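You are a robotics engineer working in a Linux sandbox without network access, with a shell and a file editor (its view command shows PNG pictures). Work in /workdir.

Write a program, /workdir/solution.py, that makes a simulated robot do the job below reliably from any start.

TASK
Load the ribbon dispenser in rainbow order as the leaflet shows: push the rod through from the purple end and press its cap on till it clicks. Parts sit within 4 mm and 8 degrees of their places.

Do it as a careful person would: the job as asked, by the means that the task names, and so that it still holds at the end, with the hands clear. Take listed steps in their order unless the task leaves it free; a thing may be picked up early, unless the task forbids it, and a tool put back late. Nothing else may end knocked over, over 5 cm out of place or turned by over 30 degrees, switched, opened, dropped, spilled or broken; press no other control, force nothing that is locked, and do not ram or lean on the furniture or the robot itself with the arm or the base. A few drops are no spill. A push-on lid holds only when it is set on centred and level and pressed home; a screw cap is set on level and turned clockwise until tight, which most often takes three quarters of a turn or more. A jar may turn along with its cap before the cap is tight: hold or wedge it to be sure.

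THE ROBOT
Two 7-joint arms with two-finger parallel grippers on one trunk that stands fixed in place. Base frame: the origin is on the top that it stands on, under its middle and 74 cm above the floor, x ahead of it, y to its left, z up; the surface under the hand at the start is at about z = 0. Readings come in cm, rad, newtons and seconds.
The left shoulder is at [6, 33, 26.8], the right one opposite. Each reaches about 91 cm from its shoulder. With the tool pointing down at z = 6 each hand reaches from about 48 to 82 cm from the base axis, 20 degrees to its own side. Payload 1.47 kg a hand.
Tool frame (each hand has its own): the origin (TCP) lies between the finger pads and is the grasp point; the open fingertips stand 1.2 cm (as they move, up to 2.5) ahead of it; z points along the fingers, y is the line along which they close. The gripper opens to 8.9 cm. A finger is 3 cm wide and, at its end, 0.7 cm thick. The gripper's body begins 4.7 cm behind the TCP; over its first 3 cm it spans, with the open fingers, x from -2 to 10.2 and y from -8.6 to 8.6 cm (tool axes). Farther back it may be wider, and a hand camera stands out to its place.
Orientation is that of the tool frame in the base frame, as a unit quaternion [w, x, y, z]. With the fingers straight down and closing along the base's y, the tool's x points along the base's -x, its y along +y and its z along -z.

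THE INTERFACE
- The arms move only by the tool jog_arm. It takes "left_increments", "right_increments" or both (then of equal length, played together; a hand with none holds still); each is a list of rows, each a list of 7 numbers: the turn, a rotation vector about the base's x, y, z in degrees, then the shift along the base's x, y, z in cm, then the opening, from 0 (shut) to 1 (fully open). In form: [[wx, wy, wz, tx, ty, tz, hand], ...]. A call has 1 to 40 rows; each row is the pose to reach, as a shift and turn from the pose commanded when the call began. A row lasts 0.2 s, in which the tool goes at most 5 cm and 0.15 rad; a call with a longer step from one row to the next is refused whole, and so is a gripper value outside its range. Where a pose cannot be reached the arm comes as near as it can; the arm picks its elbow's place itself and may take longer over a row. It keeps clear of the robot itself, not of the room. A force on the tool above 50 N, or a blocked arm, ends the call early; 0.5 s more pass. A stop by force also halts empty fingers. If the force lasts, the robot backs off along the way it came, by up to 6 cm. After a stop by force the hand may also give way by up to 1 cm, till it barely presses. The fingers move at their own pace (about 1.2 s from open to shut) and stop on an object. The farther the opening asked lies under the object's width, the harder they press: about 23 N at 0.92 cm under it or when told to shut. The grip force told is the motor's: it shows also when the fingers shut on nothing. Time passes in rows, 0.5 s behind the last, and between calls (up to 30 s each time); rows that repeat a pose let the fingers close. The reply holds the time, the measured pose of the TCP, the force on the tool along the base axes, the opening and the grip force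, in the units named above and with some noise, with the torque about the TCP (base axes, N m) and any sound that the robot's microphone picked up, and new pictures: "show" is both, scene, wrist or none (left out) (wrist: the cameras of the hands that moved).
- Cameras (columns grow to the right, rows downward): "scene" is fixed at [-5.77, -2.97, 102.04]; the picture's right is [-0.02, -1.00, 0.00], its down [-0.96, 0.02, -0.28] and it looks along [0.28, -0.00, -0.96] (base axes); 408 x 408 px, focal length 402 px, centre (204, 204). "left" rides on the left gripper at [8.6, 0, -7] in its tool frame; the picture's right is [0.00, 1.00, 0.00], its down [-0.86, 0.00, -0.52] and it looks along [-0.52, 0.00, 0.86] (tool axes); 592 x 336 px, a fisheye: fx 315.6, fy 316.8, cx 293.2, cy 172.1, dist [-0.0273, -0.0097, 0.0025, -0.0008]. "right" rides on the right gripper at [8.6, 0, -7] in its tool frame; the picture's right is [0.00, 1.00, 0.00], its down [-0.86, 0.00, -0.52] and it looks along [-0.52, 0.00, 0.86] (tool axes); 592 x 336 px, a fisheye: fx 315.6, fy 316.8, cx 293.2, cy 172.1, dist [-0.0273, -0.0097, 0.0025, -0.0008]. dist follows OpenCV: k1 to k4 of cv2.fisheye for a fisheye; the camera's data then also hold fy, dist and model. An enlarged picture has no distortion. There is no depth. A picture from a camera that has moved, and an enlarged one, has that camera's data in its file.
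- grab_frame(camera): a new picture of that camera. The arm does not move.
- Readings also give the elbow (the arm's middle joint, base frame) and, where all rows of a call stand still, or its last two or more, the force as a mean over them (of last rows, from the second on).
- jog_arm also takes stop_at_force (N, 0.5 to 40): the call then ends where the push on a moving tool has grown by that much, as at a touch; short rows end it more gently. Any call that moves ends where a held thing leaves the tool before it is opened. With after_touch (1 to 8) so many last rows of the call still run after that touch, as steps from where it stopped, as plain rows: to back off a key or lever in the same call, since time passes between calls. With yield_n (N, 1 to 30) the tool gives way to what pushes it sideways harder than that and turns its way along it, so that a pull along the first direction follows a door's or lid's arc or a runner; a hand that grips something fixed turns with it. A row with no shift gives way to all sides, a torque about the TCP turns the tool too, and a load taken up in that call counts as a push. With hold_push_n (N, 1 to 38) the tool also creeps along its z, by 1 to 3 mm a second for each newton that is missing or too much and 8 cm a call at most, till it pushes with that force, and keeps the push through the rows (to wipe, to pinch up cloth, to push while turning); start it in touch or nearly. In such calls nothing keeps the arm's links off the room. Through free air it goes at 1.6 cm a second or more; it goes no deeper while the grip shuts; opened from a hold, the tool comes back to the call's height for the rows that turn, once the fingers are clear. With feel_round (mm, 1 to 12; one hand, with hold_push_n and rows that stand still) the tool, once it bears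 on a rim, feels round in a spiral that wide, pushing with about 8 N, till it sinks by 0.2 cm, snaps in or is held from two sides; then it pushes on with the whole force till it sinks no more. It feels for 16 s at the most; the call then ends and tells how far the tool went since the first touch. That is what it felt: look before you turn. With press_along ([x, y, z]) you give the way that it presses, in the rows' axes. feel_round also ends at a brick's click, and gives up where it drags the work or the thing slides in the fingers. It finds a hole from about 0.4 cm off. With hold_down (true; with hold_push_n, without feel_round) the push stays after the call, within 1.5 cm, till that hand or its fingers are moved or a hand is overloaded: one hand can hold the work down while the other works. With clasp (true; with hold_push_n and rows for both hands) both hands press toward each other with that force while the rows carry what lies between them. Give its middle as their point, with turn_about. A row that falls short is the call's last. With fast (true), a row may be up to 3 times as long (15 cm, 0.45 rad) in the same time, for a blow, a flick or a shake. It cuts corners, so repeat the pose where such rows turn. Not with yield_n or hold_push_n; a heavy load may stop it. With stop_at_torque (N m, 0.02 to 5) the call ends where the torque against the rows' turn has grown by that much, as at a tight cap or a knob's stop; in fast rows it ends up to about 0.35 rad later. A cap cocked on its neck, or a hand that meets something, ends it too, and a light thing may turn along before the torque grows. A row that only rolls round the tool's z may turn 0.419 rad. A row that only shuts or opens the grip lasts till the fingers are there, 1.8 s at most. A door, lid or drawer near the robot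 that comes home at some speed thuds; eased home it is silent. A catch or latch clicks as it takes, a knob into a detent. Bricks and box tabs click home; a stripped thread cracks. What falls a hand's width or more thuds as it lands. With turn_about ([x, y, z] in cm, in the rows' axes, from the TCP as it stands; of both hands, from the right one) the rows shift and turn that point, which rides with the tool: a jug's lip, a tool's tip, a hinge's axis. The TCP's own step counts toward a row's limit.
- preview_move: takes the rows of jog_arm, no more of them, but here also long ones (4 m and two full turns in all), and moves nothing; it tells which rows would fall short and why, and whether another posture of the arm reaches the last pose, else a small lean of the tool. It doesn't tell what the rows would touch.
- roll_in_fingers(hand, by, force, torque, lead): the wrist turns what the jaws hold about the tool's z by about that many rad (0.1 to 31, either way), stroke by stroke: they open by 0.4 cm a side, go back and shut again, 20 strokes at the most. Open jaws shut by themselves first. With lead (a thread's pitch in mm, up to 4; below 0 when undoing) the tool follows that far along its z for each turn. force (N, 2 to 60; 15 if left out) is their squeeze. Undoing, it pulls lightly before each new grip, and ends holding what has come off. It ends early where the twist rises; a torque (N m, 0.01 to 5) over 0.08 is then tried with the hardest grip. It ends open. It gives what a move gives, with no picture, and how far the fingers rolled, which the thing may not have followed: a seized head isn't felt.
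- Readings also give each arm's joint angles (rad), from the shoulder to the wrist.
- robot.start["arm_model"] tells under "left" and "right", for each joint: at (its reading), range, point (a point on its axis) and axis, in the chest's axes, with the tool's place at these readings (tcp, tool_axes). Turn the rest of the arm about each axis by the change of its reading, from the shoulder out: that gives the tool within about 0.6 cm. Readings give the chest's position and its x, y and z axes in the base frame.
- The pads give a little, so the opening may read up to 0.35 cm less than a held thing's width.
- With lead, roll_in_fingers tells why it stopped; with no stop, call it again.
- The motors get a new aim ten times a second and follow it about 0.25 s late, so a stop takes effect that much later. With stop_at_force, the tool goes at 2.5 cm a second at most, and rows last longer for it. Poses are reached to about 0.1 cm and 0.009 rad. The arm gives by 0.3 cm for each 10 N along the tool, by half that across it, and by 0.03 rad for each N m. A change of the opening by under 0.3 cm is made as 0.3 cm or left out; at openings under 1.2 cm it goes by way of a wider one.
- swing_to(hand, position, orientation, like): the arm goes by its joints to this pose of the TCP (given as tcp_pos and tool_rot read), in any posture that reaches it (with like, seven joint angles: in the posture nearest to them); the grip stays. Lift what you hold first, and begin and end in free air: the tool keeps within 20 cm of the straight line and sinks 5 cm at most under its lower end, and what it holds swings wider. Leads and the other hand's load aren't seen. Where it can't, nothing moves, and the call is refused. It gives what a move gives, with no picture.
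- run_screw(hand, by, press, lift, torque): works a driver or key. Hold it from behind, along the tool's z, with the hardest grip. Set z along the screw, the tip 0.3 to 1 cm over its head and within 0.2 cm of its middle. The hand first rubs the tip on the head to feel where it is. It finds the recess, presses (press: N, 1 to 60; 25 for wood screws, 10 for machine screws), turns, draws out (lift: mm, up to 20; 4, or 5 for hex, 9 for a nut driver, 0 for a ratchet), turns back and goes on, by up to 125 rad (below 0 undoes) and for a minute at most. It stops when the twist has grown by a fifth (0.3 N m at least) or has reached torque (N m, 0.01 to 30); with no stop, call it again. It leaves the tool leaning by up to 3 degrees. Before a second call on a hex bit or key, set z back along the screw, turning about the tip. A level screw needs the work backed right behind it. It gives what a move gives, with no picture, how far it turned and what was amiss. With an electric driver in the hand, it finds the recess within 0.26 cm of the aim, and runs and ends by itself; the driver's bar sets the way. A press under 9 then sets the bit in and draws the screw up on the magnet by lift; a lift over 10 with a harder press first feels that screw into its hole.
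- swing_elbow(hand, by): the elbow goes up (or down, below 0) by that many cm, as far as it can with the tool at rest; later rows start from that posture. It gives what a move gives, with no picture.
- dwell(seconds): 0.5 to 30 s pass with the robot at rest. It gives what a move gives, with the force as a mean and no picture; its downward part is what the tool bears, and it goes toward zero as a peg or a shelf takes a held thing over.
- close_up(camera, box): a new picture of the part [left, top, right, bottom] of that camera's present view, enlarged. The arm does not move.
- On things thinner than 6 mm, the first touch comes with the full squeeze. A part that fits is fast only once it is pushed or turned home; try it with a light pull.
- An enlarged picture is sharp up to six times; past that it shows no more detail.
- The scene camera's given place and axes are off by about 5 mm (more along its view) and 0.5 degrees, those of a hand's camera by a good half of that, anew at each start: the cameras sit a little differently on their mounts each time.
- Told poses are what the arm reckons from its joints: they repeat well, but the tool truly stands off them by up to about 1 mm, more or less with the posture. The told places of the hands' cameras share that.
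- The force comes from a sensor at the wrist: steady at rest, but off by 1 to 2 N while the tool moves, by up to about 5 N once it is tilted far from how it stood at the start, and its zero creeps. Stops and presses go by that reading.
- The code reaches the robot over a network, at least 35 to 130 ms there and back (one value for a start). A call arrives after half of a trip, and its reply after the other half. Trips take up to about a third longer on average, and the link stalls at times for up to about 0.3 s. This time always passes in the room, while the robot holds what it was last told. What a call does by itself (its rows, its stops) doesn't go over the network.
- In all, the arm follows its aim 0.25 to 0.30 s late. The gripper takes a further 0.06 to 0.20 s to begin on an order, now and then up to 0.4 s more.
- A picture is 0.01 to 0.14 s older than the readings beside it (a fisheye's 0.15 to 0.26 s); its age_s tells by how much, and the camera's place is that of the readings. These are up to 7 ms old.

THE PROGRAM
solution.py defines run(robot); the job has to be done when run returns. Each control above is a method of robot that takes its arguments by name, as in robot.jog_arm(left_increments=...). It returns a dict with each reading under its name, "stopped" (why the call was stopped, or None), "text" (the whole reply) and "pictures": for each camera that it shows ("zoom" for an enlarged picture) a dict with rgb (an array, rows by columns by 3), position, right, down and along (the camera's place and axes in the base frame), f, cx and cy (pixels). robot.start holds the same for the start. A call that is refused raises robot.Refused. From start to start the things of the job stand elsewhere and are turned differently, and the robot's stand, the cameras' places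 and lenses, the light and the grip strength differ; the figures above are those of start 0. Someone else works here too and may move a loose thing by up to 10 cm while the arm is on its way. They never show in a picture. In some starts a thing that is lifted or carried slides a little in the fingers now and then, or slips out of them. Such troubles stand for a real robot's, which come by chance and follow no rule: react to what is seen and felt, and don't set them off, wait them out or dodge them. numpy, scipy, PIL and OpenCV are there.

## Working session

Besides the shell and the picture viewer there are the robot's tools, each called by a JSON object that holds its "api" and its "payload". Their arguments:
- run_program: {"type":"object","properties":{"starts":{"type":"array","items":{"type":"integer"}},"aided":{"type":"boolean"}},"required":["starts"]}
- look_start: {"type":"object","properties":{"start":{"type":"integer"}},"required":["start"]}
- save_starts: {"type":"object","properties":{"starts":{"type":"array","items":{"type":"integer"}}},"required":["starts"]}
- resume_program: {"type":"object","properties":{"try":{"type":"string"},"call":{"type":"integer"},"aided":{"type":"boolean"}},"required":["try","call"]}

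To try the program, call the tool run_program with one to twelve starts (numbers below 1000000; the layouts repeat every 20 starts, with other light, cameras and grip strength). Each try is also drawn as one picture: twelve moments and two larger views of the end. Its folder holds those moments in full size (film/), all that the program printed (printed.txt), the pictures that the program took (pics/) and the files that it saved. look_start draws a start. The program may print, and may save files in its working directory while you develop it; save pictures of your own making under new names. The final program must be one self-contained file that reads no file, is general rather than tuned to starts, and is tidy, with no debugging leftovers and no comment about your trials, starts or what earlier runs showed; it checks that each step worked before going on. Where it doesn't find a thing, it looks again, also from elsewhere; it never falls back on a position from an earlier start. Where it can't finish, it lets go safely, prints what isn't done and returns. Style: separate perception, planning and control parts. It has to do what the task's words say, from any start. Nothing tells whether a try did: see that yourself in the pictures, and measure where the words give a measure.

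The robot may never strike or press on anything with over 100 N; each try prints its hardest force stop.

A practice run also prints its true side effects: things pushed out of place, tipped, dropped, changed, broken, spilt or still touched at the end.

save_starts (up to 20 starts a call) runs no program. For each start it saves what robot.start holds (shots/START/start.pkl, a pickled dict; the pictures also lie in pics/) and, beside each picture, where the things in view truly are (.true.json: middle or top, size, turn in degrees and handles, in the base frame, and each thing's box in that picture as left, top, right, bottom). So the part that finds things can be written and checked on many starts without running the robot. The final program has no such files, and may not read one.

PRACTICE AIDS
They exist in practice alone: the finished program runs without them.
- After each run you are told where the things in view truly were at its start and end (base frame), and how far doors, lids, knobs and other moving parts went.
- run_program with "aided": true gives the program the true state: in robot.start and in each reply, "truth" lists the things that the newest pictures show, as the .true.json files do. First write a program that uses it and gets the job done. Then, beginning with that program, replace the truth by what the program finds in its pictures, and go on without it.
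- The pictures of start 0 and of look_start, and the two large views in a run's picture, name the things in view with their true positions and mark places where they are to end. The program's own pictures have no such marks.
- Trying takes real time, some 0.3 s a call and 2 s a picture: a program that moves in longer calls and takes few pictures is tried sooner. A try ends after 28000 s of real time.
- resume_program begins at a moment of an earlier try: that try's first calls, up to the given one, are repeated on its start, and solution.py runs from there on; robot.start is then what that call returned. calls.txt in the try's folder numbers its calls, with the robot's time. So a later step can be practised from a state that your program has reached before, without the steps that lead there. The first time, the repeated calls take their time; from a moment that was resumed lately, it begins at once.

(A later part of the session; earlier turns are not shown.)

```bash
cd /workdir; cat src/c_view.py src/d_find.py
```

```text
# ---------------------------------------------------------------- perception: pictures and edge fitting

# Middle of the hue (degrees), its half width, and the least saturation.
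PAINTS = {"red": (0, 13, 0.45), "orange": (23.5, 6.5, 0.62), "yellow": (49, 8, 0.55), "green": (125, 35, 0.28),
          "blue": (219, 20, 0.36), "purple": (308, 34, 0.24), "wood": (34, 7, 0.36)}


class View:
    """One picture with its camera. Pixel centres lie at whole numbers."""

    def __init__(self, picture, mount, hands=()):
        self.rgb, self.hands = picture["rgb"].astype(np.float32) * mount.balance, list(hands)
        axes = np.column_stack([picture["right"], picture["down"], picture["along"]])
        self.told = Pose(picture["position"], Rotation.from_matrix(axes).as_matrix())
        self.mount = mount
        self.focal = np.array([picture["f"], picture.get("fy", picture["f"])], float)
        self.centre = np.array([picture["cx"], picture["cy"]], float) - 0.5
        self.bend = picture["dist"] if picture.get("model") == "fisheye" else None
        self.size = np.array(self.rgb.shape[1::-1])
        self.smooth = cv2.GaussianBlur(self.rgb, (0, 0), 0.7)
        self.hsv = cv2.cvtColor(self.smooth / 255, cv2.COLOR_RGB2HSV)
        self.paints = {}

    @property
    def pose(self):
        return self.told.nudged(self.mount.error)

    def bent(self, angle):
        return angle * np.polyval([*self.bend[::-1], 1], angle ** 2)

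    def project(self, points, pose=None):
        local = (pose or self.pose).inverse(points)
        if self.bend is None:
            return self.centre + self.focal * local[..., :2] / np.maximum(local[..., 2:], 1e-3)
        side = np.linalg.norm(local[..., :2], axis=-1, keepdims=True) + 1e-9
        angle = np.minimum(np.arctan2(side, local[..., 2:]), 1.45)
        return self.centre + self.focal * local[..., :2] / side * self.bent(angle)

    def rays(self, pixels):
        flat = (np.asarray(pixels, float) - self.centre) / self.focal
        if self.bend is not None:
            bent = np.linalg.norm(flat, axis=-1, keepdims=True) + 1e-9
            angles = np.linspace(0, 1.45, 200)
            flat = flat / bent * np.tan(np.interp(bent, self.bent(angles), angles))
        return unit(np.concatenate([flat, np.ones_like(flat[..., :1])], axis=-1)) @ self.pose.R.T

    def on_level(self, pixels, height):
        eye, rays = self.pose.p, self.rays(pixels)
        return eye + rays * (height - eye[2]) / np.minimum(rays[..., 2:], -1e-3)

    def holds(self, pixels, margin=0):
        return np.all((pixels >= margin) & (pixels <= self.size - 1 - margin), axis=-1)

    def clear(self):
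        """1 where no hand is in the way, else 0."""
        coarse = np.stack(np.meshgrid(*(np.arange(0, n, 4) + 1.5 for n in self.size)), axis=-1)
        free = np.isinf(cast(self.hands, self.pose.p, self.rays(coarse.reshape(-1, 2)))[0]).reshape(coarse.shape[:2])
        free = cv2.erode(free.astype(np.float32), np.ones((3, 3)))
        return cv2.resize(free, tuple(self.size), interpolation=cv2.INTER_NEAREST)

    def shows(self, pixels):
        return self.holds(pixels) * sample(self.clear, pixels)

    def pixels_per_cm(self, point):
        return self.focal[0] / np.linalg.norm(point - self.pose.p)

    def paint(self, colour):
        """How surely each pixel has this colour, from 0 to 1."""
        if colour == "black":
            return np.clip(3 - 5 * self.hsv[..., 2] / np.median(self.hsv[..., 2]), 0, 1)
        if colour not in self.paints:
            middle, width, least = PAINTS[colour]
            hue, saturation, value = np.moveaxis(self.hsv, 2, 0)
            off = np.abs((hue - middle + 180) % 360 - 180)
            self.paints[colour] = (np.clip((width - off) / (0.4 * width) + 0.5, 0, 1)
                                   * np.clip((saturation - least) / 0.12 + 0.5, 0, 1)
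                                   * np.clip(value / 0.03 - 1, 0, 1)).astype(np.float32)
        return self.paints[colour]


class Mount:
    """How a camera sits off its told place: a shift (cm) and a turn (rad) in its own axes."""

    def __init__(self, shift, angle):
        self.error, self.balance = np.zeros(6), np.ones(3, np.float32)
        self.spread = np.array([shift] * 3 + [angle] * 3)


def sample(image, pixels):
    flat = pixels.reshape(-1, pixels.shape[-2], 2).astype(np.float32)
    values = cv2.remap(image, flat, None, cv2.INTER_LINEAR, borderMode=cv2.BORDER_REPLICATE)
    return values.reshape(pixels.shape[:-1] + image.shape[2:])


class Edges:
    """The edge points of a shape that one view should show, and where the picture has them."""

    def __init__(self, view, shape, pose, others, reach, painted_only):
        self.view, eye = view, view.pose.p
        self.tolerance = max(1.5, shape.play * view.pixels_per_cm(pose(shape.middle)))
        to_eye = pose.inverse(eye) - shape.points
        faces_a, faces_b = (np.sum(n * to_eye, axis=1) > 0 for n in (shape.normal_a, shape.normal_b))
        pixels = view.project(pose(shape.points))
        index = np.flatnonzero(((faces_a != faces_b) | (shape.sharp & faces_a)) & view.holds(pixels, 3))
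        bodies, lines = [(shape, pose), *others, *view.hands], pose(shape.points[index]) - eye
        index = index[cast(bodies, eye, unit(lines))[0] > np.linalg.norm(lines, axis=1) - 0.05]
        pixels = pixels[index]
        along = unit(view.project(pose(shape.points[index] + 0.01 * shape.tangents[index])) - pixels + 1e-9)
        across = along[:, ::-1] * [1, -1]
        before, behind = (cast(bodies, eye, view.rays(pixels + side * across))[1] for side in (-1.5, 1.5))
        own = {s.colour for s in shape.solids if s.colour not in (None, "hand")}
        painted = (before != behind) & np.array([a in own or b in own for a, b in zip(before, behind)], bool)
        keep = (painted | (not painted_only)) & (before != "hand") & (behind != "hand")
        self.index, self.points, self.painted = index[keep], shape.points[index[keep]], painted[keep]
        self.across, self.found, self.weight = across[keep], pixels[keep], np.zeros(keep.sum())
        if keep.any():
            self.search(along[keep], before[keep], behind[keep], own, int(np.ceil(reach)))

    def search(self, along, before, behind, own, reach):
        steps = np.arange(-reach - 3, reach + 4)
        line = self.found[:, None] + steps[:, None] * self.across[:, None]
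        rgb = np.mean([sample(self.view.smooth, line + k * along[:, None]) for k in (-1.5, 0, 1.5)], axis=0)
        rise = np.linalg.norm(rgb[:, 2:] - rgb[:, :-2], axis=2)
        merit = np.where(self.painted[:, None], 0, rise[:, 2:-2] / (rise[:, 2:-2] + 12))
        for colour in own:
            sign = self.painted * ((behind == colour).astype(float) - (before == colour))
            paint = sample(self.view.paint(colour), line)
            step = sign[:, None] * (paint[:, 6:] + paint[:, 5:-1] - paint[:, 1:-5] - paint[:, :-6]) / 2
            merit += np.clip(step - 0.15, 0, 1) * rise[:, 2:-2] / (rise[:, 2:-2] + 6)
        merit *= (rise[:, 2:-2] >= rise[:, 1:-3]) & (rise[:, 2:-2] >= rise[:, 3:-1]) & (rise[:, 2:-2] > 3)
        best = np.argmax(merit * np.exp(-0.7 * (steps[3:-3] / reach) ** 2), axis=1)
        rows = np.arange(len(best))
        low, peak, high = (rise[rows, best + k] for k in (1, 2, 3))
        offset = steps[3:-3][best] + np.clip(0.5 * (high - low) / np.maximum(2 * peak - low - high, 1e-6), -1, 1)
        self.found = self.found + offset[:, None] * self.across
        self.weight = np.minimum(2 * merit[rows, best], 1)

    def misfit(self, pose, camera=None):
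        """In pixels, across each edge."""
        return np.sum((self.view.project(pose(self.points), camera) - self.found) * self.across, axis=1)

    def support(self, pose):
        """The share of the edges found where they should be, or nan if the view shows too few."""
        good = self.weight * np.exp(-(self.misfit(pose) / self.tolerance) ** 2)
        if self.painted.sum() < 10:
            return good.mean() if len(good) > 80 else np.nan
        return np.sqrt(good.mean() * good[self.painted].mean())


def solve(misfit, weight, change, freedom, scale):
    """Improves the change of a pose so that misfit(change) gets small, outliers aside."""
    for _ in range(3):
        residual = misfit(change)
        trust = weight / (1 + (residual / scale) ** 2) ** 2 / np.maximum(scale, 1.5) ** 2
        slope = np.array([(misfit(change + 1e-4 * step) - residual) / 1e-4 for step in np.eye(6)])
        stiffness = np.asarray(freedom) ** -2.0
        change = change - np.linalg.solve((slope * trust) @ slope.T + np.diag(stiffness),
                                          (slope * trust) @ residual + stiffness * change)
    return change


def fit(shape, pose, views, freedom, slack, others=()):
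    """Moves a shape, which may be off by slack (cm), onto its edges in the views. freedom is the spread of its
    shifts and turns. Returns the pose and, for each view, the share of its edges that the picture bears out."""
    change, zooms = np.zeros(6), np.array([view.pixels_per_cm(pose(shape.middle)) for view in views])
    while True:
        reaches = np.maximum(slack * zooms, 2)
        edges = [Edges(view, shape, pose.nudged(change), others, reach, slack > 0.45)
                 for view, reach in zip(views, reaches)]
        scale = np.concatenate([np.full(len(e.weight), max(0.7, reach / 3)) for e, reach in zip(edges, reaches)])
        change = solve(lambda x: np.concatenate([e.misfit(pose.nudged(x)) for e in edges]),
                       np.concatenate([e.weight for e in edges]), change, freedom, scale)
        if reaches.max() <= 2.5 or slack < 1.5 * shape.play:
            return pose.nudged(change), np.array([e.support(pose.nudged(change)) for e in edges])
        slack *= 0.55


def calibrate(view, tool):
    """Finds how a hand's camera sits on its mount from the open fingers in its picture."""
    shape, mount = finger_outline(), view.mount
    for reach in (16, 12, 8, 5, 3, 2):
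        edges = Edges(view, shape, tool, (), reach, True)
        mount.error = solve(lambda x: edges.misfit(tool, view.told.nudged(x)), edges.weight, mount.error,
                            mount.spread, max(0.7, reach / 3))
    return edges.support(tool)
# ---------------------------------------------------------------- perception: finding the parts

CELL = 0.5
GRID = np.stack(np.meshgrid(np.arange(-8, 66, CELL), np.arange(-52, 52, CELL), [0], indexing="ij"), axis=-1)[:, :, 0]
ON_TABLE = (1, 1, 0.08, 0.003, 0.003, 0.2)  # how freely a fit may shift and turn a part in its own axes
LOOSE = (0.5, 0.5, 0.3, 0.02, 0.02, 0.2)
IN_HAND = (0.5, 0.1, 0.4, 0.005, 0.15, 0.03)


def colour_of(name):
    return name if name in RAINBOW else "purple"


@functools.cache
def painted_part(name):
    """The solid that gives a part its colour."""
    return Shape([next(s for s in SHAPES[name].solids if s.colour == colour_of(name))])


def bodies(poses, but=None):
    return [(SHAPES[name], pose) for name, pose in poses.items() if name != but]


def cells(points):
    return (points - GRID[0, 0]) / CELL


def footprint(corners):
    outline = cv2.convexHull(cells(corners)[:, 1::-1].round().astype(np.int32))
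    return cv2.fillConvexPoly(np.zeros(GRID.shape[:2], np.uint8), outline, 1) > 0


def around(name, pose):
    """The distance of each cell of the grid from a part's footprint."""
    return ndimage.distance_transform_edt(~footprint(pose(SHAPES[name].corners))) * CELL


def bare_pixels(view):
    """The smooth stretches of the picture that have the tint of the largest one, which is table."""
    soft = np.log(cv2.GaussianBlur(view.rgb, (0, 0), 1.2) + 12)
    tint = cv2.GaussianBlur(soft - soft.mean(axis=2, keepdims=True), (0, 0), 1.2)
    rough = np.hypot(*np.gradient(soft.mean(axis=2))) + 2 * np.linalg.norm(np.gradient(tint, axis=(0, 1)), axis=(0, 3))
    labels, count = ndimage.label(ndimage.binary_opening(rough < 0.025, np.ones((4, 4))) & (view.clear > 0))
    sizes = np.bincount(labels.ravel())
    tints = np.column_stack([np.bincount(labels.ravel(), tint[..., k].ravel()) for k in range(3)]) / sizes[:, None]
    table = tints[1 + sizes[1:].argmax()]
    alike = (np.linalg.norm(tints - table, axis=1) < 0.02) & (sizes > 300) & (np.arange(count + 1) > 0)
    bare = alike[labels] & (np.linalg.norm(tint - table, axis=2) < 0.06)
    return cv2.dilate(bare.astype(np.float32), np.ones((5, 5)))


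def bare_table(views):
    """The cells of the grid that some view shows as bare table."""
    places = [view.project(GRID) for view in views]
    return np.any([view.holds(at) & (sample(bare_pixels(view), at) > 0.5) for view, at in zip(views, places)], axis=0)


def clutter(views, bare, known):
    """The height of whatever else stands on the table, taken to rise steeply from its outline."""
    seen, covered = False, False
    for view in views:
        mask = np.zeros(view.rgb.shape[:2], np.float32)
        for shape, pose in bodies(known):
            for solid in shape.solids if pose(shape.corners)[:, 2].min() < 0.45 else ():
                cv2.fillConvexPoly(mask, cv2.convexHull(view.project(pose(solid.corners)).round().astype(np.int32)), 1)
        pixels = view.project(GRID)
        shown, hidden = view.shows(pixels) > 0.5, sample(cv2.dilate(mask, np.ones((9, 9))), pixels) > 0.5
        seen, covered = seen | (shown & ~hidden), covered | (shown & hidden)
    near = np.any([np.linalg.norm(GRID - [x, y, 0], axis=-1) < radius + 4 for x, y, radius, _ in FIXTURES], axis=0)
    taken = ndimage.binary_opening(~bare & (seen | ~covered) & ~near & (GRID[..., 0] > 6), np.ones((3, 3)))
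    return np.where(taken, np.maximum(1.8 * CELL * ndimage.distance_transform_edt(taken), 2.4), 0)


def spots(views, colour, height, region):
    """The places of a region on whose colour at this height the views agree, the surest first."""
    painted, seen = 0, 0.3
    for view in views:
        pixels = view.project(GRID + Z * height)
        shown = view.shows(pixels)
        painted, seen = painted + shown * sample(view.paint(colour), pixels), seen + shown
    share = ndimage.gaussian_filter(painted / seen, 1)
    peaks = (share == ndimage.maximum_filter(share, 7)) & (share > 0.3) & region
    return GRID[peaks][np.argsort(-share[peaks])]


def likeness(name, shape, pose, views, others, shifts=np.zeros((1, 3))):
    """For each shift of the part, how well its colour as the model has it covers that in the views: 0 to 1."""
    part, common, joint = painted_part(name), 0, 30
    lattice = np.mgrid[-1:1:21j, -1:1:21j].reshape(2, -1).T
    for view in views:
        middle = view.project(pose(part.middle))
        pixels = middle + lattice * 1.2 * part.radius * view.pixels_per_cm(pose(part.middle))
        pixels = pixels[view.shows(pixels) > 0.5]
        depth, colour = cast([(shape, pose)], view.pose.p, view.rays(pixels))
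        nearest, its_colour = cast(others, view.pose.p, view.rays(pixels))
        telling = np.where(np.isinf(depth), its_colour != colour_of(name), depth < nearest)
        if telling.any():
            meant = colour[telling] == colour_of(name)
            moved = pixels[telling] + (view.project(pose(part.middle) + shifts) - middle)[:, None]
            paint = sample(view.paint(colour_of(name)), moved)
            common, joint = common + paint @ meant, joint + meant.sum() + paint @ ~meant
    return common / joint + np.zeros(len(shifts))


def guesses(name, shape, views, others, region):
    """Rough poses of a part with their likeness, for each way in which it can lie."""
    part, shifts = painted_part(name), np.mgrid[-1.2:1.2:7j, -1.2:1.2:7j, 0:1].reshape(3, -1).T
    for height, dip in LIES[name]:
        lie = Pose(Z * height, turn(Y * dip))
        for place in spots(views, colour_of(name), lie(part.corners)[:, 2].max() - 0.2, region)[:6 if name == "cradle" else 3]:
            ranked = []
            for yaw in np.radians(np.arange(0, 180, 15) if abs(dip) < 1 else [0]):
                pose = Pose.level(place, yaw) * lie.shifted(-lie(part.middle) * [1, 1, 0])
                scores = likeness(name, shape, pose, views, others, shifts)
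                ranked.append((scores.max(), pose.shifted(shifts[scores.argmax()])))
            score, pose = max(ranked, key=lambda pair: pair[0])
            yield score, pose
            if name == "cradle":
                yield score, pose * Pose.level(2 * part.middle * [1, 1, 0], np.pi)


def along_wood(views, pose):
    """The rod turned about its knob to where the most wood shows along its shaft, and the share of wood."""
    yaws, reach = np.radians(np.arange(0, 360, 1.5)), np.linspace(2, ROD_REACH - 0.5, 20)[:, None]
    points = pose.p + np.column_stack([np.cos(yaws), np.sin(yaws), np.full(len(yaws), pose.axis[2])])[:, None] * reach
    wood, seen = 0, 2
    for view in views:
        pixels = view.project(points)
        shown = view.shows(pixels)
        wood, seen = wood + np.sum(shown * sample(view.paint("wood"), pixels), axis=1), seen + shown.sum(axis=1)
    best = np.argmax(ndimage.gaussian_filter1d(wood / seen, 2, mode="wrap"))
    return Pose(pose.p, turn(Z * (yaws[best] - pose.yaw)) @ pose.R), (wood / seen)[best]


def hole_ahead(views, cap):
    """The cap's pose, turned end for end if the views show its dark hole at the other end."""
    ring = np.array([[0, np.sin(a), np.cos(a)] for a in np.arange(8) * np.pi / 4])
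    vote = 0
    for view, end in itertools.product(views, (1, -1)):
        face = cap(X * end * KNOB_HALF)
        facing = end * cap.axis @ unit(view.pose.p - face)
        inner, outer = (view.project(cap(X * end * KNOB_HALF + ring * r)) for r in (0.2, 0.88))
        if facing > 0.2 and view.shows(outer).min() > 0.5:
            inner, outer = (np.median(sample(view.hsv[..., 2], pixels)) for pixels in (inner, outer))
            vote += end * facing * view.pixels_per_cm(face) * np.clip(0.78 - inner / (outer + 0.01), -0.2, 0.2)
    return cap if vote >= 0 else cap * Pose.level([0, 0, 0], np.pi)


def find(name, shape, views, known, region, hints=()):
    """Looks for a part in a region of the table and at the poses hinted; known holds the other parts' poses.
    Returns its pose or None."""
    others, middle, results = bodies(known, name), painted_part(name).middle, []
    taken = [pose(painted_part(other).middle) for other, pose in known.items() if colour_of(other) == colour_of(name)]
    ranked = [(likeness(name, shape, pose, views, others)[0], pose, 1) for pose in hints]
    for score, pose in guesses(name, shape, views, others, region):
        if all(np.linalg.norm(pose(middle) - place) > 1.8 for place in taken):
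            ranked.append((score, *(along_wood(views, pose) if name == "rod" else (pose, 1))))
    ranked = sorted((entry for entry in ranked if entry[2] > 0.5), key=lambda entry: -entry[0] * entry[2])
    for score, pose, wood in ranked[:4]:
        near = [view for view in views if view.shows(view.project(pose([middle])))[0]]
        if near and score > max(0.2, 0.75 * ranked[0][0]):
            pose, support = fit(shape, pose, near, ON_TABLE if name == "cradle" else LOOSE, 0.9, others)
            support = np.nansum(support) / (np.isfinite(support).sum() + 0.3)
            results.append((np.sqrt(support * likeness(name, shape, pose, near, others)[0]) * wood, pose))
    merit, pose = max(results, key=lambda pair: pair[0], default=(0, None))
    return pose.upright if merit > 0.3 else None


def off_home(name, pose, cradle):
    """How far a part is from its place in the cradle, and how far its axis is off."""
    place = cradle * home(name)
    along = pose.axis @ place.axis
    return np.linalg.norm(pose.p - place.p), np.arccos(min(abs(along) if name != "rod" else along, 1))


class World:
    """What is known of the table: the poses of the loose parts, what sits in the cradle, and the height of all else."""

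    def __init__(self):
        self.poses, self.seated, self.clutter = {}, (), np.zeros(GRID.shape[:2])
        self.ceiling = np.full(GRID.shape[:2], np.inf)

    def shape(self, name):
        return loaded_cradle(self.seated) if name == "cradle" else SHAPES[name]

    def bodies(self, but=None):
        return [(self.shape(name), pose) for name, pose in self.poses.items() if name != but]

    def seat(self, name):
        self.poses.pop(name, None)
        self.seated += (name,)

    def survey(self, views, held):
        """Finds all parts but the held ones anew; earlier poses only serve as hints."""
        bare, found = bare_table(views), {}
        region = (ndimage.distance_transform_edt(~bare) * CELL < 5) & (GRID[..., 0] > 3)
        for name in (name for name in SHAPES if name not in held):
            hints = [self.poses[name]] if name in self.poses else []
            if "cradle" in found:
                hints.append(found["cradle"] * home(name))
            pose = find(name, self.shape(name), views, found, region, hints)
            if pose is not None:
                found[name] = pose
        self.poses, self.seated = dict(found), ()
        for name in found if "cradle" in found else ():
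            if name != "cradle" and np.all(np.less(off_home(name, found[name], found["cradle"]), (0.6, 0.2))):
                self.seat(name)
        for name in filter(self.on_a_rest, self.poses):
            self.ceiling[around(name, self.poses[name]) < 3] = self.poses[name].p[2] - 0.4
        self.clutter = np.minimum(clutter(views, bare, found), self.ceiling)

    def on_a_rest(self, name):
        return name in self.poses and self.poses[name](SHAPES[name].corners)[:, 2].min() > 0.45
```

```bash
cd /workdir; cat src/e_kin.py src/f_plan.py
```

```text
# ---------------------------------------------------------------- planning: postures

ELBOW_LIMIT = 35.0  # the room may end close beside the arm: the left elbow stays about over its base
WRIST_LIMIT = 2.75


def pointing_down(position, camera_bearing):
    """The tool pose with the fingers straight down and the camera standing out in this direction."""
    return Pose(position, turn(Z * camera_bearing) @ np.diag([1.0, -1, -1]))


class Kinematics:
    """The joints of one arm."""

    def __init__(self, start, hand):
        model, chest = start["arm_model"][hand], np.array(start["chest position"])
        self.side = 1 if hand == "left" else -1
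        self.at, self.limits = np.array(model["at"]), np.array(model["range"])
        self.points, self.axes = np.array(model["point"]) + chest, unit(np.array(model["axis"]))
        self.tool = Pose(model["tcp"] + chest, Rotation.from_matrix(np.transpose(model["tool_axes"])).as_matrix())
        self.shoulder = self.points[0]
        self.parked = pointing_down([44, 34 if hand == "left" else -38, 32], self.side * np.pi / 2)
        self.parked_joints = self.posture(self.parked)

    def chain(self, joints):
        """The tool's pose, and a point and the axis of each joint."""
        link, points, axes = Pose(), [], []
        for point, axis, angle in zip(self.points, self.axes, joints - self.at):
            points.append(link(point))
            axes.append(link.R @ axis)
            rotation = turn(axis * angle)
            link = link * Pose(point - rotation @ point, rotation)
        return link * self.tool, np.array(points), np.array(axes)

    def reach(self, pose, joints):
        """The joints, the third one aside, adjusted till the tool has this pose; and the elbow's place."""
        joints, free = joints.copy(), np.arange(7) != 2
        for _ in range(15):
            tool, points, axes = self.chain(joints)
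            error = np.r_[(pose.p - tool.p) / 30, cv2.Rodrigues(pose.R @ tool.R.T)[0].ravel()]
            if np.abs(error).max() < 2e-3:
                return joints, points[3]
            slope = np.r_[np.cross(axes, tool.p - points).T / 30, axes.T][:, free]
            step = np.linalg.solve(slope.T @ slope + 1e-4 * np.eye(6), slope.T @ error)
            joints[free] += step * min(1, 0.5 / np.abs(step).max())
        return None, None

    def posture(self, pose):
        """Joint angles that reach the pose with the elbow up and off the wall, or None."""
        line = pose.p - self.shoulder
        bearing = np.arctan2(line[1], line[0])
        if not 15 < np.linalg.norm(line[:2]) < 80:
            return None
        upright = np.array([-self.side * bearing, 0, 0, 2.2, 0, 1, -self.side * wrap(bearing - pose.yaw)])
        upright = self.reach(pose, upright)[0]
        if upright is None or upright[3] > self.limits[3, 1]:
            return None
        for swivel in (0, 0.25, -0.25, 0.5, -0.5, 0.75):
            joints, elbow = self.reach(pose, upright + swivel * np.eye(7)[2])
            if (joints is not None and elbow[1] < ELBOW_LIMIT and joints[3] > 0.75 and abs(joints[6]) < WRIST_LIMIT
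                    and np.all((joints > self.limits[:, 0] + 0.06) & (joints < self.limits[:, 1] - 0.06))):
                return joints
        return None

    def balls(self, joints):
        """The centres and radii of balls that take in the arm and its hand."""
        tool, points, _ = self.chain(joints)
        spine = [self.shoulder - Z * 20, *points[[0, 2, 3, 4, 6]]]
        links = np.concatenate([np.linspace(a, b, 8) for a, b in zip(spine, spine[1:])])
        hand = tool([(0, 0, 0), (0, 4, -5), (0, -4, -5), (-1, 0, -10), (8, 0, -9)])
        return np.r_[links, hand], np.r_[np.full(len(links), 5.5), 3, 4, 4, 5.5, 3.5]


def arms_apart(arm, joints, other_joints):
    """The gap between an arm and the other one in these postures."""
    (ours, radii), (theirs, other_radii) = arm.kinematics.balls(joints), arm.other.kinematics.balls(other_joints)
    return (np.linalg.norm(ours[:, None] - theirs, axis=2) - radii[:, None] - other_radii).min()
# ---------------------------------------------------------------- planning: room, grips and routes

HOVER = 12.5  # height of the TCP at which a hand and its load pass over the parts
LEAST_ROOM = 0.4
WIDTHS = {"cradle": TROUGH_WIDTH, "rod": 2 * KNOB_RADIUS, "cap": 2 * KNOB_RADIUS,
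          **dict.fromkeys(RAINBOW, 2 * SPOOL_RADIUS)}
KNOB_OVERHANG = 0.65  # fingers stand this far off the middle of a knob, so that they stay clear of the wall
Grip = collections.namedtuple("Grip", "tool width cost")  # the tool's pose in the part's frame
Transfer = collections.namedtuple("Transfer", "arm pose grip goal")


class Space:
    """The room above the table without some of the parts, as the distance from any point to the nearest thing."""

    def __init__(self, world, without=(), taking=None):
        heights = world.clutter
        if world.on_a_rest(taking):  # a rest leaves its own part free to be taken
            heights = np.where(around(taking, world.poses[taking]) < 4, 0, heights)
        for x, y, radius, height in FIXTURES:
            heights = np.maximum(heights, height * (np.linalg.norm(GRID - [x, y, 0], axis=-1) < radius))
        for name, pose in world.poses.items():
            for solid in world.shape(name).solids if name not in (*without, taking) else ():
                heights = np.maximum(heights, pose(solid.corners)[:, 2].max() * footprint(pose(solid.corners)))
        self.distance = (ndimage.distance_transform_edt(heights[..., None] <= np.arange(0, 30, CELL)) - 0.5) * CELL

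    def room(self, points):
        """The least distance of the points, which lie along the last axis but one."""
        places = np.moveaxis(cells(points), -1, 0)
        return ndimage.map_coordinates(self.distance, places, order=1, mode="nearest").min(axis=-1)


def crowding(room):
    """The cost of having little room."""
    return np.where(room < LEAST_ROOM, np.inf, 1 / np.clip(room, LEAST_ROOM, 4))


def opening_for(width):
    return round(width + 1.6, 1)


def hand_points(grip):
    """The open hand around a part, in the part's frame."""
    return grip.tool(hand_shape(opening_for(grip.width)).points)


def grip_across(along, level, width, camera_bearing, pitch=0.0, cost=0.0):
    """A grip from above across a part's axis, with the fingers' ends down to this level of the part's frame."""
    tool = Pose(R=turn(Y * pitch)) * pointing_down([0, 0, 0], camera_bearing)
    tips = np.array([along, 0, level + FINGER_HALF * abs(np.sin(pitch))])
    return Grip(tool.shifted(tips - tool.R[:, 2] * fingertip(width)), width, cost + 2 * abs(pitch))


def working_grips(name, seated=()):
    """The grips with which a part can be put into its place."""
    if name == "cradle":
        return [grip_across(along, 1.5, TROUGH_WIDTH, bearing, pitch, abs(along) / 4)
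                for along in (0, 2, -2, 4, -4) for bearing in (0, np.pi) for pitch in (0, 0.26, -0.26)
                if abs(along + 8 * pitch) < 4.5]
    if name in RAINBOW:
        slot = RAINBOW.index(name)
        along = (0.8 * np.sign(2 - slot) if slot in (0, 4) else
                 0.5 * ((RAINBOW[slot - 1] in seated) - (RAINBOW[slot + 1] in seated)))
        level = -1.0 if along else -0.8
        return [grip_across(along, level, WIDTHS[name], bearing) for bearing in (0, np.pi)]
    return [grip_across(-KNOB_OVERHANG, -0.75, WIDTHS[name], np.pi)]


def still_fit(load, seated):
    """Whether a held part sits near enough to its working grip to be put into its place."""
    finger = Z * (fingertip(load.width) - np.array([[0], [2.5]]))
    off = load.pose.inverse(finger) - working_grips(load.name, seated)[0].tool(finger)
    return np.abs(off[:, 0]).max() < 0.25 and -0.85 < off[0, 2] < 0.4


def lowest_fingertips(name, seated):
    """How far down the fingers can follow a spool: to the trough, or to the rims of its two neighbours."""
    slot = RAINBOW.index(name)
    return 4.9 if slot not in (0, 4) and {RAINBOW[slot - 1], RAINBOW[slot + 1]} <= set(seated) else 2.9


def any_grips(name):
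    """The grips with which a part can at least be moved."""
    places = {"rod": [(0, -0.75, 2 * KNOB_RADIUS)] + [(along, -0.35, 2 * SHAFT_RADIUS) for along in (6, 8.5, 11)],
              "cap": [(0, -0.95, 2 * KNOB_RADIUS)]}.get(name, [(0, -1.5, 2 * SPOOL_RADIUS)])
    return [grip_across(along, level, width, bearing, pitch, float(width < 1))
            for along, level, width in places for bearing in (0, np.pi)
            for pitch in ((0, 0.26, -0.26, 0.52, -0.52) if width > 1 else (0,))]


def hovering(tool):
    return Pose([*tool.p[:2], max(tool.p[2], HOVER)], tool.R)


def reaches(arm, tool, other_tool=None):
    """Whether an arm can come down to a pose from above, with the other one parked or at other_tool."""
    other = arm.other.kinematics.parked_joints if other_tool is None else arm.other.kinematics.posture(other_tool)
    postures = (arm.kinematics.posture(pose) for pose in (tool, hovering(tool)))
    return other is not None and all(q is not None and arms_apart(arm, q, other) > 1 for q in postures)


def plan_transfer(arms, poses, grips, goals, space):
    """The handiest way to bring a part, which may be taken to have any of these poses, to one of the goals, which
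    come with their costs; or None."""
    options = []
    for pose, grip in itertools.product(poses, grips):
        hand, tool = hand_points(grip), pose * grip.tool
        taking = grip.cost + crowding(space.room(pose(hand)))
        able = [arm for arm in arms if np.isfinite(taking) and pose(hand)[:, 2].min() > 0.1 and reaches(arm, tool)]
        for cost, goal in goals if able else ():
            cost += taking + crowding(space.room(goal(hand))) + 0.05 * abs(wrap(goal.yaw - pose.yaw))
            options += [(cost - 0.01 * arm.side * tool.p[1], Transfer(arm, pose, grip, goal))
                        for arm in able if np.isfinite(cost)]
    options = (transfer for _, transfer in sorted(options, key=lambda option: option[0]))
    return next((t for t in options if reaches(t.arm, t.goal * t.grip.tool)), None)


def plan_goal(arm, goals, space):
    """The best of the goals, which come with their costs, for the part that an arm holds; or None."""
    hand = hand_points(Grip(arm.load.pose.inverse, arm.load.width, 0))
    options = sorted(((cost + crowding(space.room(goal(hand))), goal) for cost, goal in goals), key=lambda pair: pair[0])
    return next((goal for cost, goal in options if np.isfinite(cost) and reaches(arm, arm.tool_for(goal))), None)


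def thinned(points):
    return points[np.unique((points / 1.5).round(), axis=0, return_index=True)[1]]


def roomy_poses(needs, lie, yaws):
    """Poses on the table with their costs, the best first; needs pairs spaces with the points that want room."""
    places, poses = np.mgrid[14:57:2, -30:31:2, 0:1].reshape(3, -1).T, []
    for yaw in yaws:
        turned = Pose.level([0, 0, 0], yaw) * lie
        costs = sum(crowding(space.room(turned(points) + places[:, None])) for space, points in needs)
        costs = costs + 0.3 * abs(np.cos(yaw)) + 0.02 * np.linalg.norm(places - [32, 0, 0], axis=1)
        poses += [(cost, turned.shifted(place)) for cost, place in zip(costs, places) if np.isfinite(cost)]
    return sorted(poses, key=lambda pair: pair[0])


def across(side):
    """Headings that point roughly to the left (side 1) or to the right (side -1)."""
    return side * np.radians(np.arange(45, 136, 15))


# In the cradle's frame: where rod and cap set out from, and from where the other hand looks at the rod's tip.
STARTS = {"rod": home("rod") * Pose([-(ROD_REACH - KNOB_HALF + 1.5), 0, 0]), "cap": home("cap") * Pose([-3, 0, 0])}
LOOKOUTS = [pointing_down([4, side * 7, HOVER + 2.5], np.pi - side * 0.2) for side in (1, -1)]
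# Fingers that back the white wall while the rod goes in, and the knob while the cap goes on.
BEHIND_WALL = Grip(pointing_down([-WALL_OUTSIDE - FINGER_HALF - 0.1, 0, 2.6 + fingertip(3)], np.pi), 3.0, 0)
BEHIND_KNOB = Grip(pointing_down([WALL_OUTSIDE + 2 * KNOB_HALF + FINGER_HALF, 0, 3.3 + fingertip(0)], 0), 0.0, 0)


def crew(rig, cradle):
    """Which arm puts in the rod and which one the cap."""
    return {"rod": rig.right, "cap": rig.left} if cradle.axis[1] < 0 else {"rod": rig.left, "cap": rig.right}


def work_needs(world):
    """The room that loading takes around the cradle, now and once the spools and the rod have left their rests."""
    rod, cap = (hand_points(working_grips(name)[0]) for name in ("rod", "cap"))
    body = np.mgrid[-8.5:8.5:12j, -5:5:8j, 0:1].reshape(3, -1).T
    spools = [home(name)(hand_points(grip)) for name in RAINBOW[::4] for grip in working_grips(name)]
    ends = [STARTS["cap"](cap), home("cap")(cap), hand_points(BEHIND_WALL), hand_points(BEHIND_KNOB)]
    if "rod" not in world.seated:
        ends += [STARTS["rod"](np.r_[rod, KNOB.corners] + X * depth) for depth in np.arange(0, ROD_REACH + 1, 1.5)]
    return [(Space(world, ["cradle"]), np.r_[body, thinned(np.concatenate(spools))]),
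            (Space(world, ["cradle", "rod", *RAINBOW]), thinned(np.concatenate(ends)))]


def both_reach(rig, cradle):
    """Whether the two arms can work together at the cradle's ends."""
    rod, cap = (working_grips(name)[0].tool for name in ("rod", "cap"))
    pairs = [(STARTS["rod"] * rod, LOOKOUTS[0]), (STARTS["rod"] * rod, LOOKOUTS[1]),
             (home("rod") * rod, STARTS["cap"] * cap), (home("rod") * rod, home("cap") * cap)]
    rod_arm, cap_arm = crew(rig, cradle).values()
    return (abs(cradle.axis[1]) > 0.6 and all(reaches(rod_arm, cradle * a, cradle * b) for a, b in pairs)
            and reaches(rod_arm, cradle * STARTS["rod"] * rod) and reaches(cap_arm, cradle * STARTS["cap"] * cap))


def workable(rig, world):
    cradle = world.poses["cradle"]
    return all(space.room(cradle(points)) > LEAST_ROOM - 0.2 for space, points in work_needs(world)) and both_reach(rig, cradle)


def work_places(rig, world):
    """Poses with their costs at which the cradle can be loaded, if possible with rod and cap taken as they lie."""
    needs, places = work_needs(world), []
    takes = {name: (world.poses[name], working_grips(name)[0], Space(world, ["cradle"], name))
             for name in ("rod", "cap") if name in world.poses}
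    for side in (-1, 1):
        arms = crew(rig, Pose.level([0, 0, 0], side * np.pi / 2))
        regrips = sum(not plan_transfer([arms[name]], [pose], [grip], [(0, pose)], space)
                      for name, (pose, grip, space) in takes.items())
        options = (option for option in roomy_poses(needs, Pose(), across(side)) if both_reach(rig, option[1]))
        for cost, cradle in itertools.islice(options, 30):
            gaps = [np.linalg.norm(np.maximum(np.abs(cradle.inverse(pose.p)[:2]) - (7.25, 3), 0))
                    for pose, _, _ in takes.values()]
            places.append((cost + 0.5 * regrips + sum(max(0, 7 - gap) for gap in gaps), cradle))
    return places


def free_places(world, name, arm):
    """Poses with their costs at which a part can be laid down so that this arm can take it for its place."""
    height, dip = LIES[name][name != "cap"]
    grip = working_grips(name, world.seated)[0]
    points = thinned(np.r_[SHAPES[name].points * [1, 1.5, 1], hand_points(grip)])
    options = roomy_poses([(Space(world, [name]), points)], Pose(Z * height, turn(Y * dip)), across(-arm.side))
    return list(itertools.islice((option for option in options if reaches(arm, option[1] * grip.tool)), 60))


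def plan_route(arm, goal, space):
    """Poses with their joint angles through which an arm can swing to a goal clear of everything; or None."""
    kinematics, points = arm.kinematics, np.concatenate([pose(thinned(shape.points)) for shape, pose in arm.bodies()])
    start, end = arm.joints, kinematics.posture(goal)
    if end is None:
        return None

    def room(joints):
        swept = np.array([kinematics.chain(q)[0](points) for q in joints])
        return min(space.room(swept).min(), swept[..., 2].min() - 2, *(arms_apart(arm, q, arm.other.joints) for q in joints))

    needed, halfway = min(1.2, room([start, end]) - 0.3), kinematics.chain((start + end) / 2)[0]
    between = (arm.aim.p + goal.p) / 2
    detours = [pointing_down([*(between + pull * ([30, 0, 0] - between))[:2], between[2] + rise], halfway.yaw)
               for rise in (0, 5, 11) for pull in (0, 0.5, 1)]
    for stops in [[]] + [[pose] for pose in detours]:
        route = [(pose, kinematics.posture(pose)) for pose in stops] + [(goal, end)]
        legs = [start] + [joints for _, joints in route]
        if all(q is not None for q in legs) and all(room(np.linspace(a, b, 16)) > needed for a, b in zip(legs, legs[1:])):
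            return route
    return None
```

```bash
cd /workdir; cat src/g_control.py src/h_task.py
```

```text
# ---------------------------------------------------------------- control: arms and cameras

class Trouble(Exception):
    """A step did not go as it should."""


# A held part, with its pose in the tool's frame and the pose that it was taken from.
Load = collections.namedtuple("Load", "name shape pose width origin")


class Rig:
    """The robot and its newest readings."""

    def __init__(self, robot):
        self.robot, self.reading = robot, robot.start
        self.left, self.right = self.arms = [Arm(self, hand) for hand in ("left", "right")]
        self.left.other, self.right.other = self.right, self.left

    def move(self, control, **arguments):
        try:
            self.reading = getattr(self.robot, control)(**arguments)
        except self.robot.Refused as refusal:
            raise Trouble("%s was refused: %s" % (control, refusal)) from refusal
        return self.reading

    def hands(self):
        return [(hand_shape(round(arm.gap, 1)), arm.pose) for arm in self.arms]


class Camera:
    """The camera on one hand."""

    def __init__(self, arm):
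        self.arm, self.robot, self.mount = arm, arm.rig.robot, Mount(0.2, 0.004)
        self.whole = View(self.robot.start["pictures"][arm.hand], self.mount)
        self.calibrated = False

    def picture(self):
        picture = self.robot.grab_frame(camera=self.arm.hand)["pictures"][self.arm.hand]
        return View(picture, self.mount, self.arm.rig.hands())

    def close_up(self, points):
        """An enlarged picture that takes in these points as far as the camera sees them."""
        pixels = self.whole.project(points, (self.arm.pose * HAND_CAMERA).nudged(self.mount.error))
        low, high = (np.clip(corner, 0, self.whole.size) for corner in (pixels.min(axis=0), pixels.max(axis=0)))
        half = np.minimum(max((high - low).max(), 60), self.whole.size) / 2
        middle = np.clip((low + high) / 2, half, self.whole.size - half)
        reply = self.robot.close_up(camera=self.arm.hand, box=[int(v) for v in (*(middle - half), *(middle + half))])
        return View(reply["pictures"]["zoom"], self.mount, self.arm.rig.hands())

    def calibrate(self):
        """Takes the colour cast from the table below, and the camera's seat from the open fingers."""
        rgb = self.picture().rgb.reshape(-1, 3) + 1
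        self.mount.balance = self.mount.balance / np.median(rgb / rgb.mean(axis=1, keepdims=True), axis=0)
        picture = self.robot.close_up(camera=self.arm.hand, box=[125, 0, 461, 336])["pictures"]["zoom"]
        self.calibrated = calibrate(View(picture, self.mount), self.arm.pose) > 0.6


class Arm:
    """One arm with its hand."""

    def __init__(self, rig, hand):
        self.rig, self.hand, self.other, self.load = rig, hand, None, None
        self.kinematics = Kinematics(rig.robot.start, hand)
        self.side = self.kinematics.side
        self.aim, self.opening = self.pose, FULL_GAP
        self.camera = Camera(self)

    def read(self, name):
        return np.array(self.rig.reading["%s_%s" % (self.hand, name)], float)

    @property
    def pose(self):
        return Pose(self.read("tcp_pos"), Rotation.from_quat(np.roll(self.read("tool_rot"), -1)).as_matrix())

    @property
    def gap(self):
        return float(self.read("finger_gap"))

    @property
    def joints(self):
        return self.read("joint angles")

    def bodies(self):
        """The hand and what it holds, in the tool's frame."""
        return [(hand_shape(round(self.gap, 1)), Pose())] + ([(self.load.shape, self.load.pose)] if self.load else [])

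    def tool_for(self, pose):
        """The tool's pose that gives the held part this one."""
        return pose * self.load.pose.inverse

    def arrived(self, goal, reply):
        self.aim = self.pose if reply["stopped"] else goal
        return reply["stopped"]

    def jog(self, *goals, step=3.0, **options):
        """Straight lines through these poses, then a moment's rest. Returns why it was stopped, or None."""
        rows, last = [], self.aim
        for goal in goals:
            distance, angle = last.apart(goal)
            count, spin = int(max(distance / step, angle / 0.1)) + 1, turn_vector(goal.R @ last.R.T)
            for share in np.arange(1, count + 1) / count:
                rows.append([*np.degrees(turn_vector(turn(spin * share) @ last.R @ self.aim.R.T)),
                             *(last.p + (goal.p - last.p) * share - self.aim.p), self.opening / FULL_GAP])
            last = goal
        rows = np.array(rows + rows[-1:]).tolist()
        return self.arrived(last, self.rig.move("jog_arm", **{self.hand + "_increments": rows}, **options))

    def fingers(self, opening):
        self.opening = float(np.clip(opening, 0, FULL_GAP))
        rows = [[0, 0, 0, 0, 0, 0, self.opening / FULL_GAP]] * 3
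        return self.arrived(self.aim, self.rig.move("jog_arm", **{self.hand + "_increments": rows}))

    def swing(self, goal, joints):
        orientation = np.roll(Rotation.from_matrix(goal.R).as_quat(), 1)
        return self.arrived(goal, self.rig.move("swing_to", hand=self.hand, position=goal.p.tolist(),
                                                orientation=orientation.tolist(), like=joints.tolist()))
# ---------------------------------------------------------------- control: looking and handling

SURVEY_PLACES = ((33, 29), (30, 14), (33, 0))


class Handler:
    """Looks at the parts, takes them and lays them down."""

    def __init__(self, robot):
        self.rig, self.world = Rig(robot), World()

    def move(self, arm, *goals, **options):
        """A straight move that must not be stopped."""
        stopped = arm.jog(*goals, **options)
        if stopped or arm.pose.apart(goals[-1])[0] > 0.6:
            raise Trouble("the %s hand did not get to its goal (%s)" % (arm.hand, stopped))

    def travel(self, arm, goal):
        """Up from between the parts, and over them to a pose."""
        if arm.aim.p[2] < HOVER - 0.5:
            self.move(arm, hovering(arm.aim))
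        route = plan_route(arm, goal, Space(self.world))
        if route is None:
            raise Trouble("the %s hand has no free way" % arm.hand)
        for pose, joints in route:
            stopped = arm.swing(pose, joints)
            if stopped:
                raise Trouble("the %s hand was stopped on its way (%s)" % (arm.hand, stopped))
        self.move(arm, goal)

    def park(self, *arms):
        for arm in sorted(arms, key=lambda arm: arm.side * arm.aim.p[1]):
            if arm.aim.apart(arm.kinematics.parked)[0] > 1:
                self.travel(arm, arm.kinematics.parked)

    def survey(self):
        """Each hand in turn passes over its half of the table and takes pictures."""
        self.park(*self.rig.arms)
        views = []
        for arm in self.rig.arms:
            if not arm.load:
                arm.fingers(FULL_GAP)
            for x, y in SURVEY_PLACES:
                self.travel(arm, pointing_down([x, arm.side * y, 25], arm.side * np.pi / 2))
                if not arm.camera.calibrated and not arm.load:
                    arm.camera.calibrate()
                views.append(arm.camera.picture())
                views[-1].hands += self.loads()
            self.park(arm)
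        self.world.survey(views, [arm.load.name for arm in self.rig.arms if arm.load])

    def loads(self, but=None):
        return [(arm.load.shape, arm.pose * arm.load.pose) for arm in self.rig.arms if arm.load and arm is not but]

    def snap(self, arm, shape, pose):
        return arm.camera.close_up(pose(shape.middle + (shape.corners - shape.middle) * (1 + 1.2 / shape.radius)))

    def measure(self, name, shape, pose, views, freedom, slack, others):
        pose, support = fit(shape, pose, views, freedom, slack, others)
        if not np.nan_to_num(support).min() > 0.35:
            raise Trouble("the %s is not as expected" % name)
        return pose

    def look_at(self, arm, name, slack=0.7, views=None):
        """Measures a loose part anew from close by."""
        shape, pose = self.world.shape(name), self.world.poses[name]
        if name == "cradle":
            pose = Pose.level(pose.p * [1, 1, 0], pose.yaw)
        self.world.poses[name] = self.measure(name, shape, pose, views or [self.snap(arm, shape, pose)],
                                              ON_TABLE if name == "cradle" else LOOSE, slack,
                                              self.world.bodies(name) + self.loads())
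        return self.world.poses[name]

    def look_at_load(self, arm, views=None):
        """Measures how the part now sits in the fingers."""
        name, shape, pose, width, _ = arm.load
        if arm.gap < width - 0.6:
            raise Trouble("the %s has slipped out" % name)
        views = views or [self.snap(arm, shape, arm.pose * pose)]
        pose = self.measure(name, shape, arm.pose * pose, views, IN_HAND, 0.7, self.world.bodies() + self.loads(arm))
        arm.load = arm.load._replace(pose=arm.pose.inverse * pose)

    def take(self, name, transfer):
        arm, self.world.poses[name], grip, _ = transfer
        self.park(arm.other)
        self.travel(arm, hovering(transfer.pose * grip.tool))
        arm.fingers(opening_for(grip.width))
        above = Z * (SHAPES[name].corners[:, 2].max() - grip.tool(Z * fingertip(grip.width))[2] + 1.5)
        self.move(arm, (self.look_at(arm, name) * grip.tool).shifted(above))
        tool = self.look_at(arm, name, 0.4) * grip.tool
        self.move(arm, tool.shifted(above))
        self.move(arm, tool, stop_at_force=5)
        arm.fingers(grip.width - 1.2)
        if not -0.5 < arm.gap - grip.width < 0.3:
            arm.fingers(opening_for(grip.width))
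            raise Trouble("the fingers did not close on the %s" % name)
        origin = self.world.poses.pop(name)
        in_hand = Pose(arm.pose.inverse(origin.p) * [1, 0, 1], grip.tool.R.T)
        arm.load = Load(name, self.world.shape(name), in_hand, grip.width, origin)
        self.move(arm, tool.shifted(Z * 2), step=0.7)
        self.move(arm, hovering(tool), step=1.5)
        self.look_at_load(arm)

    def let_go(self, arm):
        name, _, pose, width, _ = arm.load
        self.world.poses[name], arm.load = arm.pose * pose, None
        arm.fingers(width + 1.1)
        self.move(arm, hovering(arm.aim), step=1.5)

    def lay_down(self, arm, goal):
        name = arm.load.name
        self.travel(arm, hovering(arm.tool_for(goal)))
        self.look_at_load(arm)
        tool = arm.tool_for(goal)
        arm.jog(tool.shifted(Z * 0.6), stop_at_force=5)
        arm.jog(tool.shifted(Z * -0.2), step=0.1, stop_at_force=3)
        if arm.pose.p[2] > tool.p[2] + 0.8:
            raise Trouble("something is under the %s" % name)
        self.let_go(arm)
        self.world.poses[name] = goal
        self.look_at(arm, name)


# ---------------------------------------------------------------- the job

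LOADING_ORDER = ("red", "blue", "orange", "green", "yellow")  # the ends first, while the fingers have room


class Job(Handler):
    """The steps of the leaflet."""

    @property
    def cradle(self):
        return self.world.poses["cradle"]

    def move_cradle(self):
        transfer = plan_transfer(self.rig.arms, [self.cradle], working_grips("cradle"),
                                 work_places(self.rig, self.world), Space(self.world, taking="cradle"))
        if transfer is None:
            raise Trouble("the cradle cannot be brought to a place with room around it")
        self.take("cradle", transfer)
        self.lay_down(transfer.arm, transfer.goal)

    def fetch(self, name, arms, goal):
        """Gets a part into one of these hands, held so that it can go to the goal."""
        for _ in range(2):
            pose = self.world.poses[name]
            poses = [pose, pose * Pose.level([0, 0, 0], np.pi)] if name in RAINBOW else [pose]
            space = Space(self.world, ["cradle"] if name in RAINBOW else [], name)
            transfer = plan_transfer(arms, poses, working_grips(name, self.world.seated), [(0, goal)], space)
            if transfer:
                self.take(name, transfer)
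                return transfer.arm
            transfer = plan_transfer(self.rig.arms, poses, any_grips(name), free_places(self.world, name, arms[0]),
                                     Space(self.world, taking=name))
            if transfer is None:
                break
            self.take(name, transfer)
            self.lay_down(transfer.arm, transfer.goal)
        raise Trouble("no hand can take the %s" % name)

    def load_spool(self, name):
        arm = self.fetch(name, self.rig.arms, self.cradle * home(name))
        tool = arm.tool_for(self.cradle * home(name))
        self.travel(arm, Pose([*self.cradle.p[:2], HOVER + 0.5], tool.R))
        self.look_at(arm, "cradle")
        inward = -0.4 * X * np.sign(home(name).p[0]) * (name in RAINBOW[::4])

        def tool_at(offset):
            return arm.tool_for(self.cradle * home(name).shifted(offset))

        self.move(arm, tool_at(inward + Z * 6.2))
        self.check_grip(arm)
        self.look_at(arm, "cradle", 0.3)
        lowest = max(-0.1, lowest_fingertips(name, self.world.seated) - tool_at(0)(Z * fingertip(arm.load.width))[2])
        self.move(arm, tool_at(inward + Z * 6.2))
        self.move(arm, tool_at(inward + Z * 2.8), stop_at_force=5)
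        for miss in (0, 0.15, -0.15):
            self.move(arm, tool_at(X * miss + Z * 2.8))
            arm.jog(tool_at(X * miss + Z * lowest), step=0.2, stop_at_force=4)
            if arm.pose.p[2] < tool_at(Z * (lowest + 0.45)).p[2]:
                break
        else:
            raise Trouble("the %s spool does not go into its slot" % name)
        self.let_go(arm)
        self.check_seated(arm, name)

    def check_grip(self, arm):
        self.look_at_load(arm)
        if not still_fit(arm.load, self.world.seated):
            raise Trouble("the %s has slid in the fingers" % arm.load.name)

    def put_aside(self, arm):
        """Lays the held part down where it can be taken anew."""
        name = arm.load.name
        taker = crew(self.rig, self.cradle).get(name, arm) if "cradle" in self.world.poses else arm
        goals = work_places(self.rig, self.world) if name == "cradle" else free_places(self.world, name, taker)
        goal = plan_goal(arm, goals, Space(self.world))
        if goal is None:
            raise Trouble("there is no free place for the %s" % name)
        self.lay_down(arm, goal)

    def check_seated(self, arm, name):
        self.look_at(arm, "cradle", 0.4)
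        self.world.poses[name] = self.cradle * home(name)
        if np.any(np.greater(off_home(name, self.look_at(arm, name, 0.4), self.cradle), (0.3, 0.1))):
            raise Trouble("the %s is not in its place" % name)
        self.world.seat(name)

    def back(self, arm, grip, standoff):
        """Sets the fingers down behind an end of the cradle."""
        self.travel(arm, hovering(self.cradle * grip.tool.shifted(X * standoff)))
        arm.fingers(grip.width)
        self.look_at(arm, "cradle")
        self.move(arm, self.cradle * grip.tool.shifted(X * standoff + Z * 4))
        self.move(arm, self.cradle * grip.tool.shifted(X * standoff), stop_at_force=5)
        arm.jog(self.cradle * grip.tool, step=0.2, stop_at_force=3)

    def insert_rod(self):
        arm, helper = crew(self.rig, self.cradle).values()
        self.fetch("rod", [arm], self.cradle * STARTS["rod"])
        self.travel(arm, hovering(arm.tool_for(self.cradle * STARTS["rod"])))
        self.check_grip(arm)
        self.travel(helper, self.cradle * LOOKOUTS[0])
        self.look_at(helper, "cradle")
        self.move(arm, hovering(arm.tool_for(self.cradle * STARTS["rod"])))
        self.move(arm, arm.tool_for(self.cradle * STARTS["rod"]), stop_at_force=5)
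        cradle_views, rod_views = [], []
        for lookout in LOOKOUTS:
            self.move(helper, self.cradle * lookout)
            cradle_views.append(self.snap(helper, self.world.shape("cradle"), self.cradle))
            rod_views.append(self.snap(helper, arm.load.shape, arm.pose * arm.load.pose))
        cradle = self.look_at(helper, "cradle", 0.4, cradle_views)
        self.look_at_load(arm, rod_views)
        self.back(helper, BEHIND_WALL, -0.6)
        self.move(arm, arm.tool_for(cradle * STARTS["rod"]))
        arm.jog(arm.tool_for(cradle * home("rod") * Pose(X * 0.6)), step=0.6, stop_at_force=10)
        if np.linalg.norm(arm.pose.p - arm.tool_for(cradle * home("rod")).p) > 0.7:
            raise Trouble("the rod does not go through")
        self.move(helper, helper.aim.shifted(-cradle.axis * 1.5))
        self.let_go(arm)
        self.move(helper, hovering(helper.aim))
        self.check_seated(arm, "rod")

    def press_cap(self):
        helper, arm = crew(self.rig, self.cradle).values()
        self.fetch("cap", [arm], self.cradle * STARTS["cap"])
        self.travel(arm, hovering(arm.tool_for(self.cradle * STARTS["cap"])))
        self.back(helper, BEHIND_KNOB, 0.8)
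        self.look_at(arm, "cradle")
        self.move(arm, arm.tool_for(self.cradle * STARTS["cap"]), stop_at_force=5)
        self.check_grip(arm)
        self.move(arm, arm.tool_for(self.cradle * STARTS["cap"]))
        arm.jog(arm.tool_for(self.cradle * home("cap") * Pose(X * 1.2)), step=0.15, stop_at_force=32)
        print(self.rig.reading["text"])
        self.move(arm, arm.tool_for(self.cradle * home("cap")))
        self.move(helper, helper.aim.shifted(self.cradle.axis * 1.0))
        self.let_go(arm)
        self.move(helper, hovering(helper.aim))
        self.check_seated(arm, "cap")

    def work(self):
        for arm in self.rig.arms:
            if arm.load:
                self.put_aside(arm)
                self.park(arm)
        missing = [name for name in SHAPES if name not in (*self.world.poses, *self.world.seated)]
        if missing:
            raise Trouble("not found: " + ", ".join(missing))
        if not workable(self.rig, self.world):
            self.move_cradle()
        for name in LOADING_ORDER:
            if name not in self.world.seated:
                self.load_spool(name)
        if "rod" not in self.world.seated:
            self.insert_rod()
        if "cap" not in self.world.seated:
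            self.press_cap()
        self.park(*self.rig.arms)

    def recover(self):
        for arm in self.rig.arms:
            if arm.load and arm.gap < arm.load.width - 0.6:
                arm.load = None
            if arm.load:
                try:
                    self.lay_down(arm, arm.load.origin)
                except Trouble as trouble:
                    print(trouble)
        return True


def run(robot):
    job = Job(robot)
    for _ in range(6):
        try:
            job.survey()
            job.work()
            return
        except Trouble as trouble:
            print(trouble)
            if not job.recover():
                return
```

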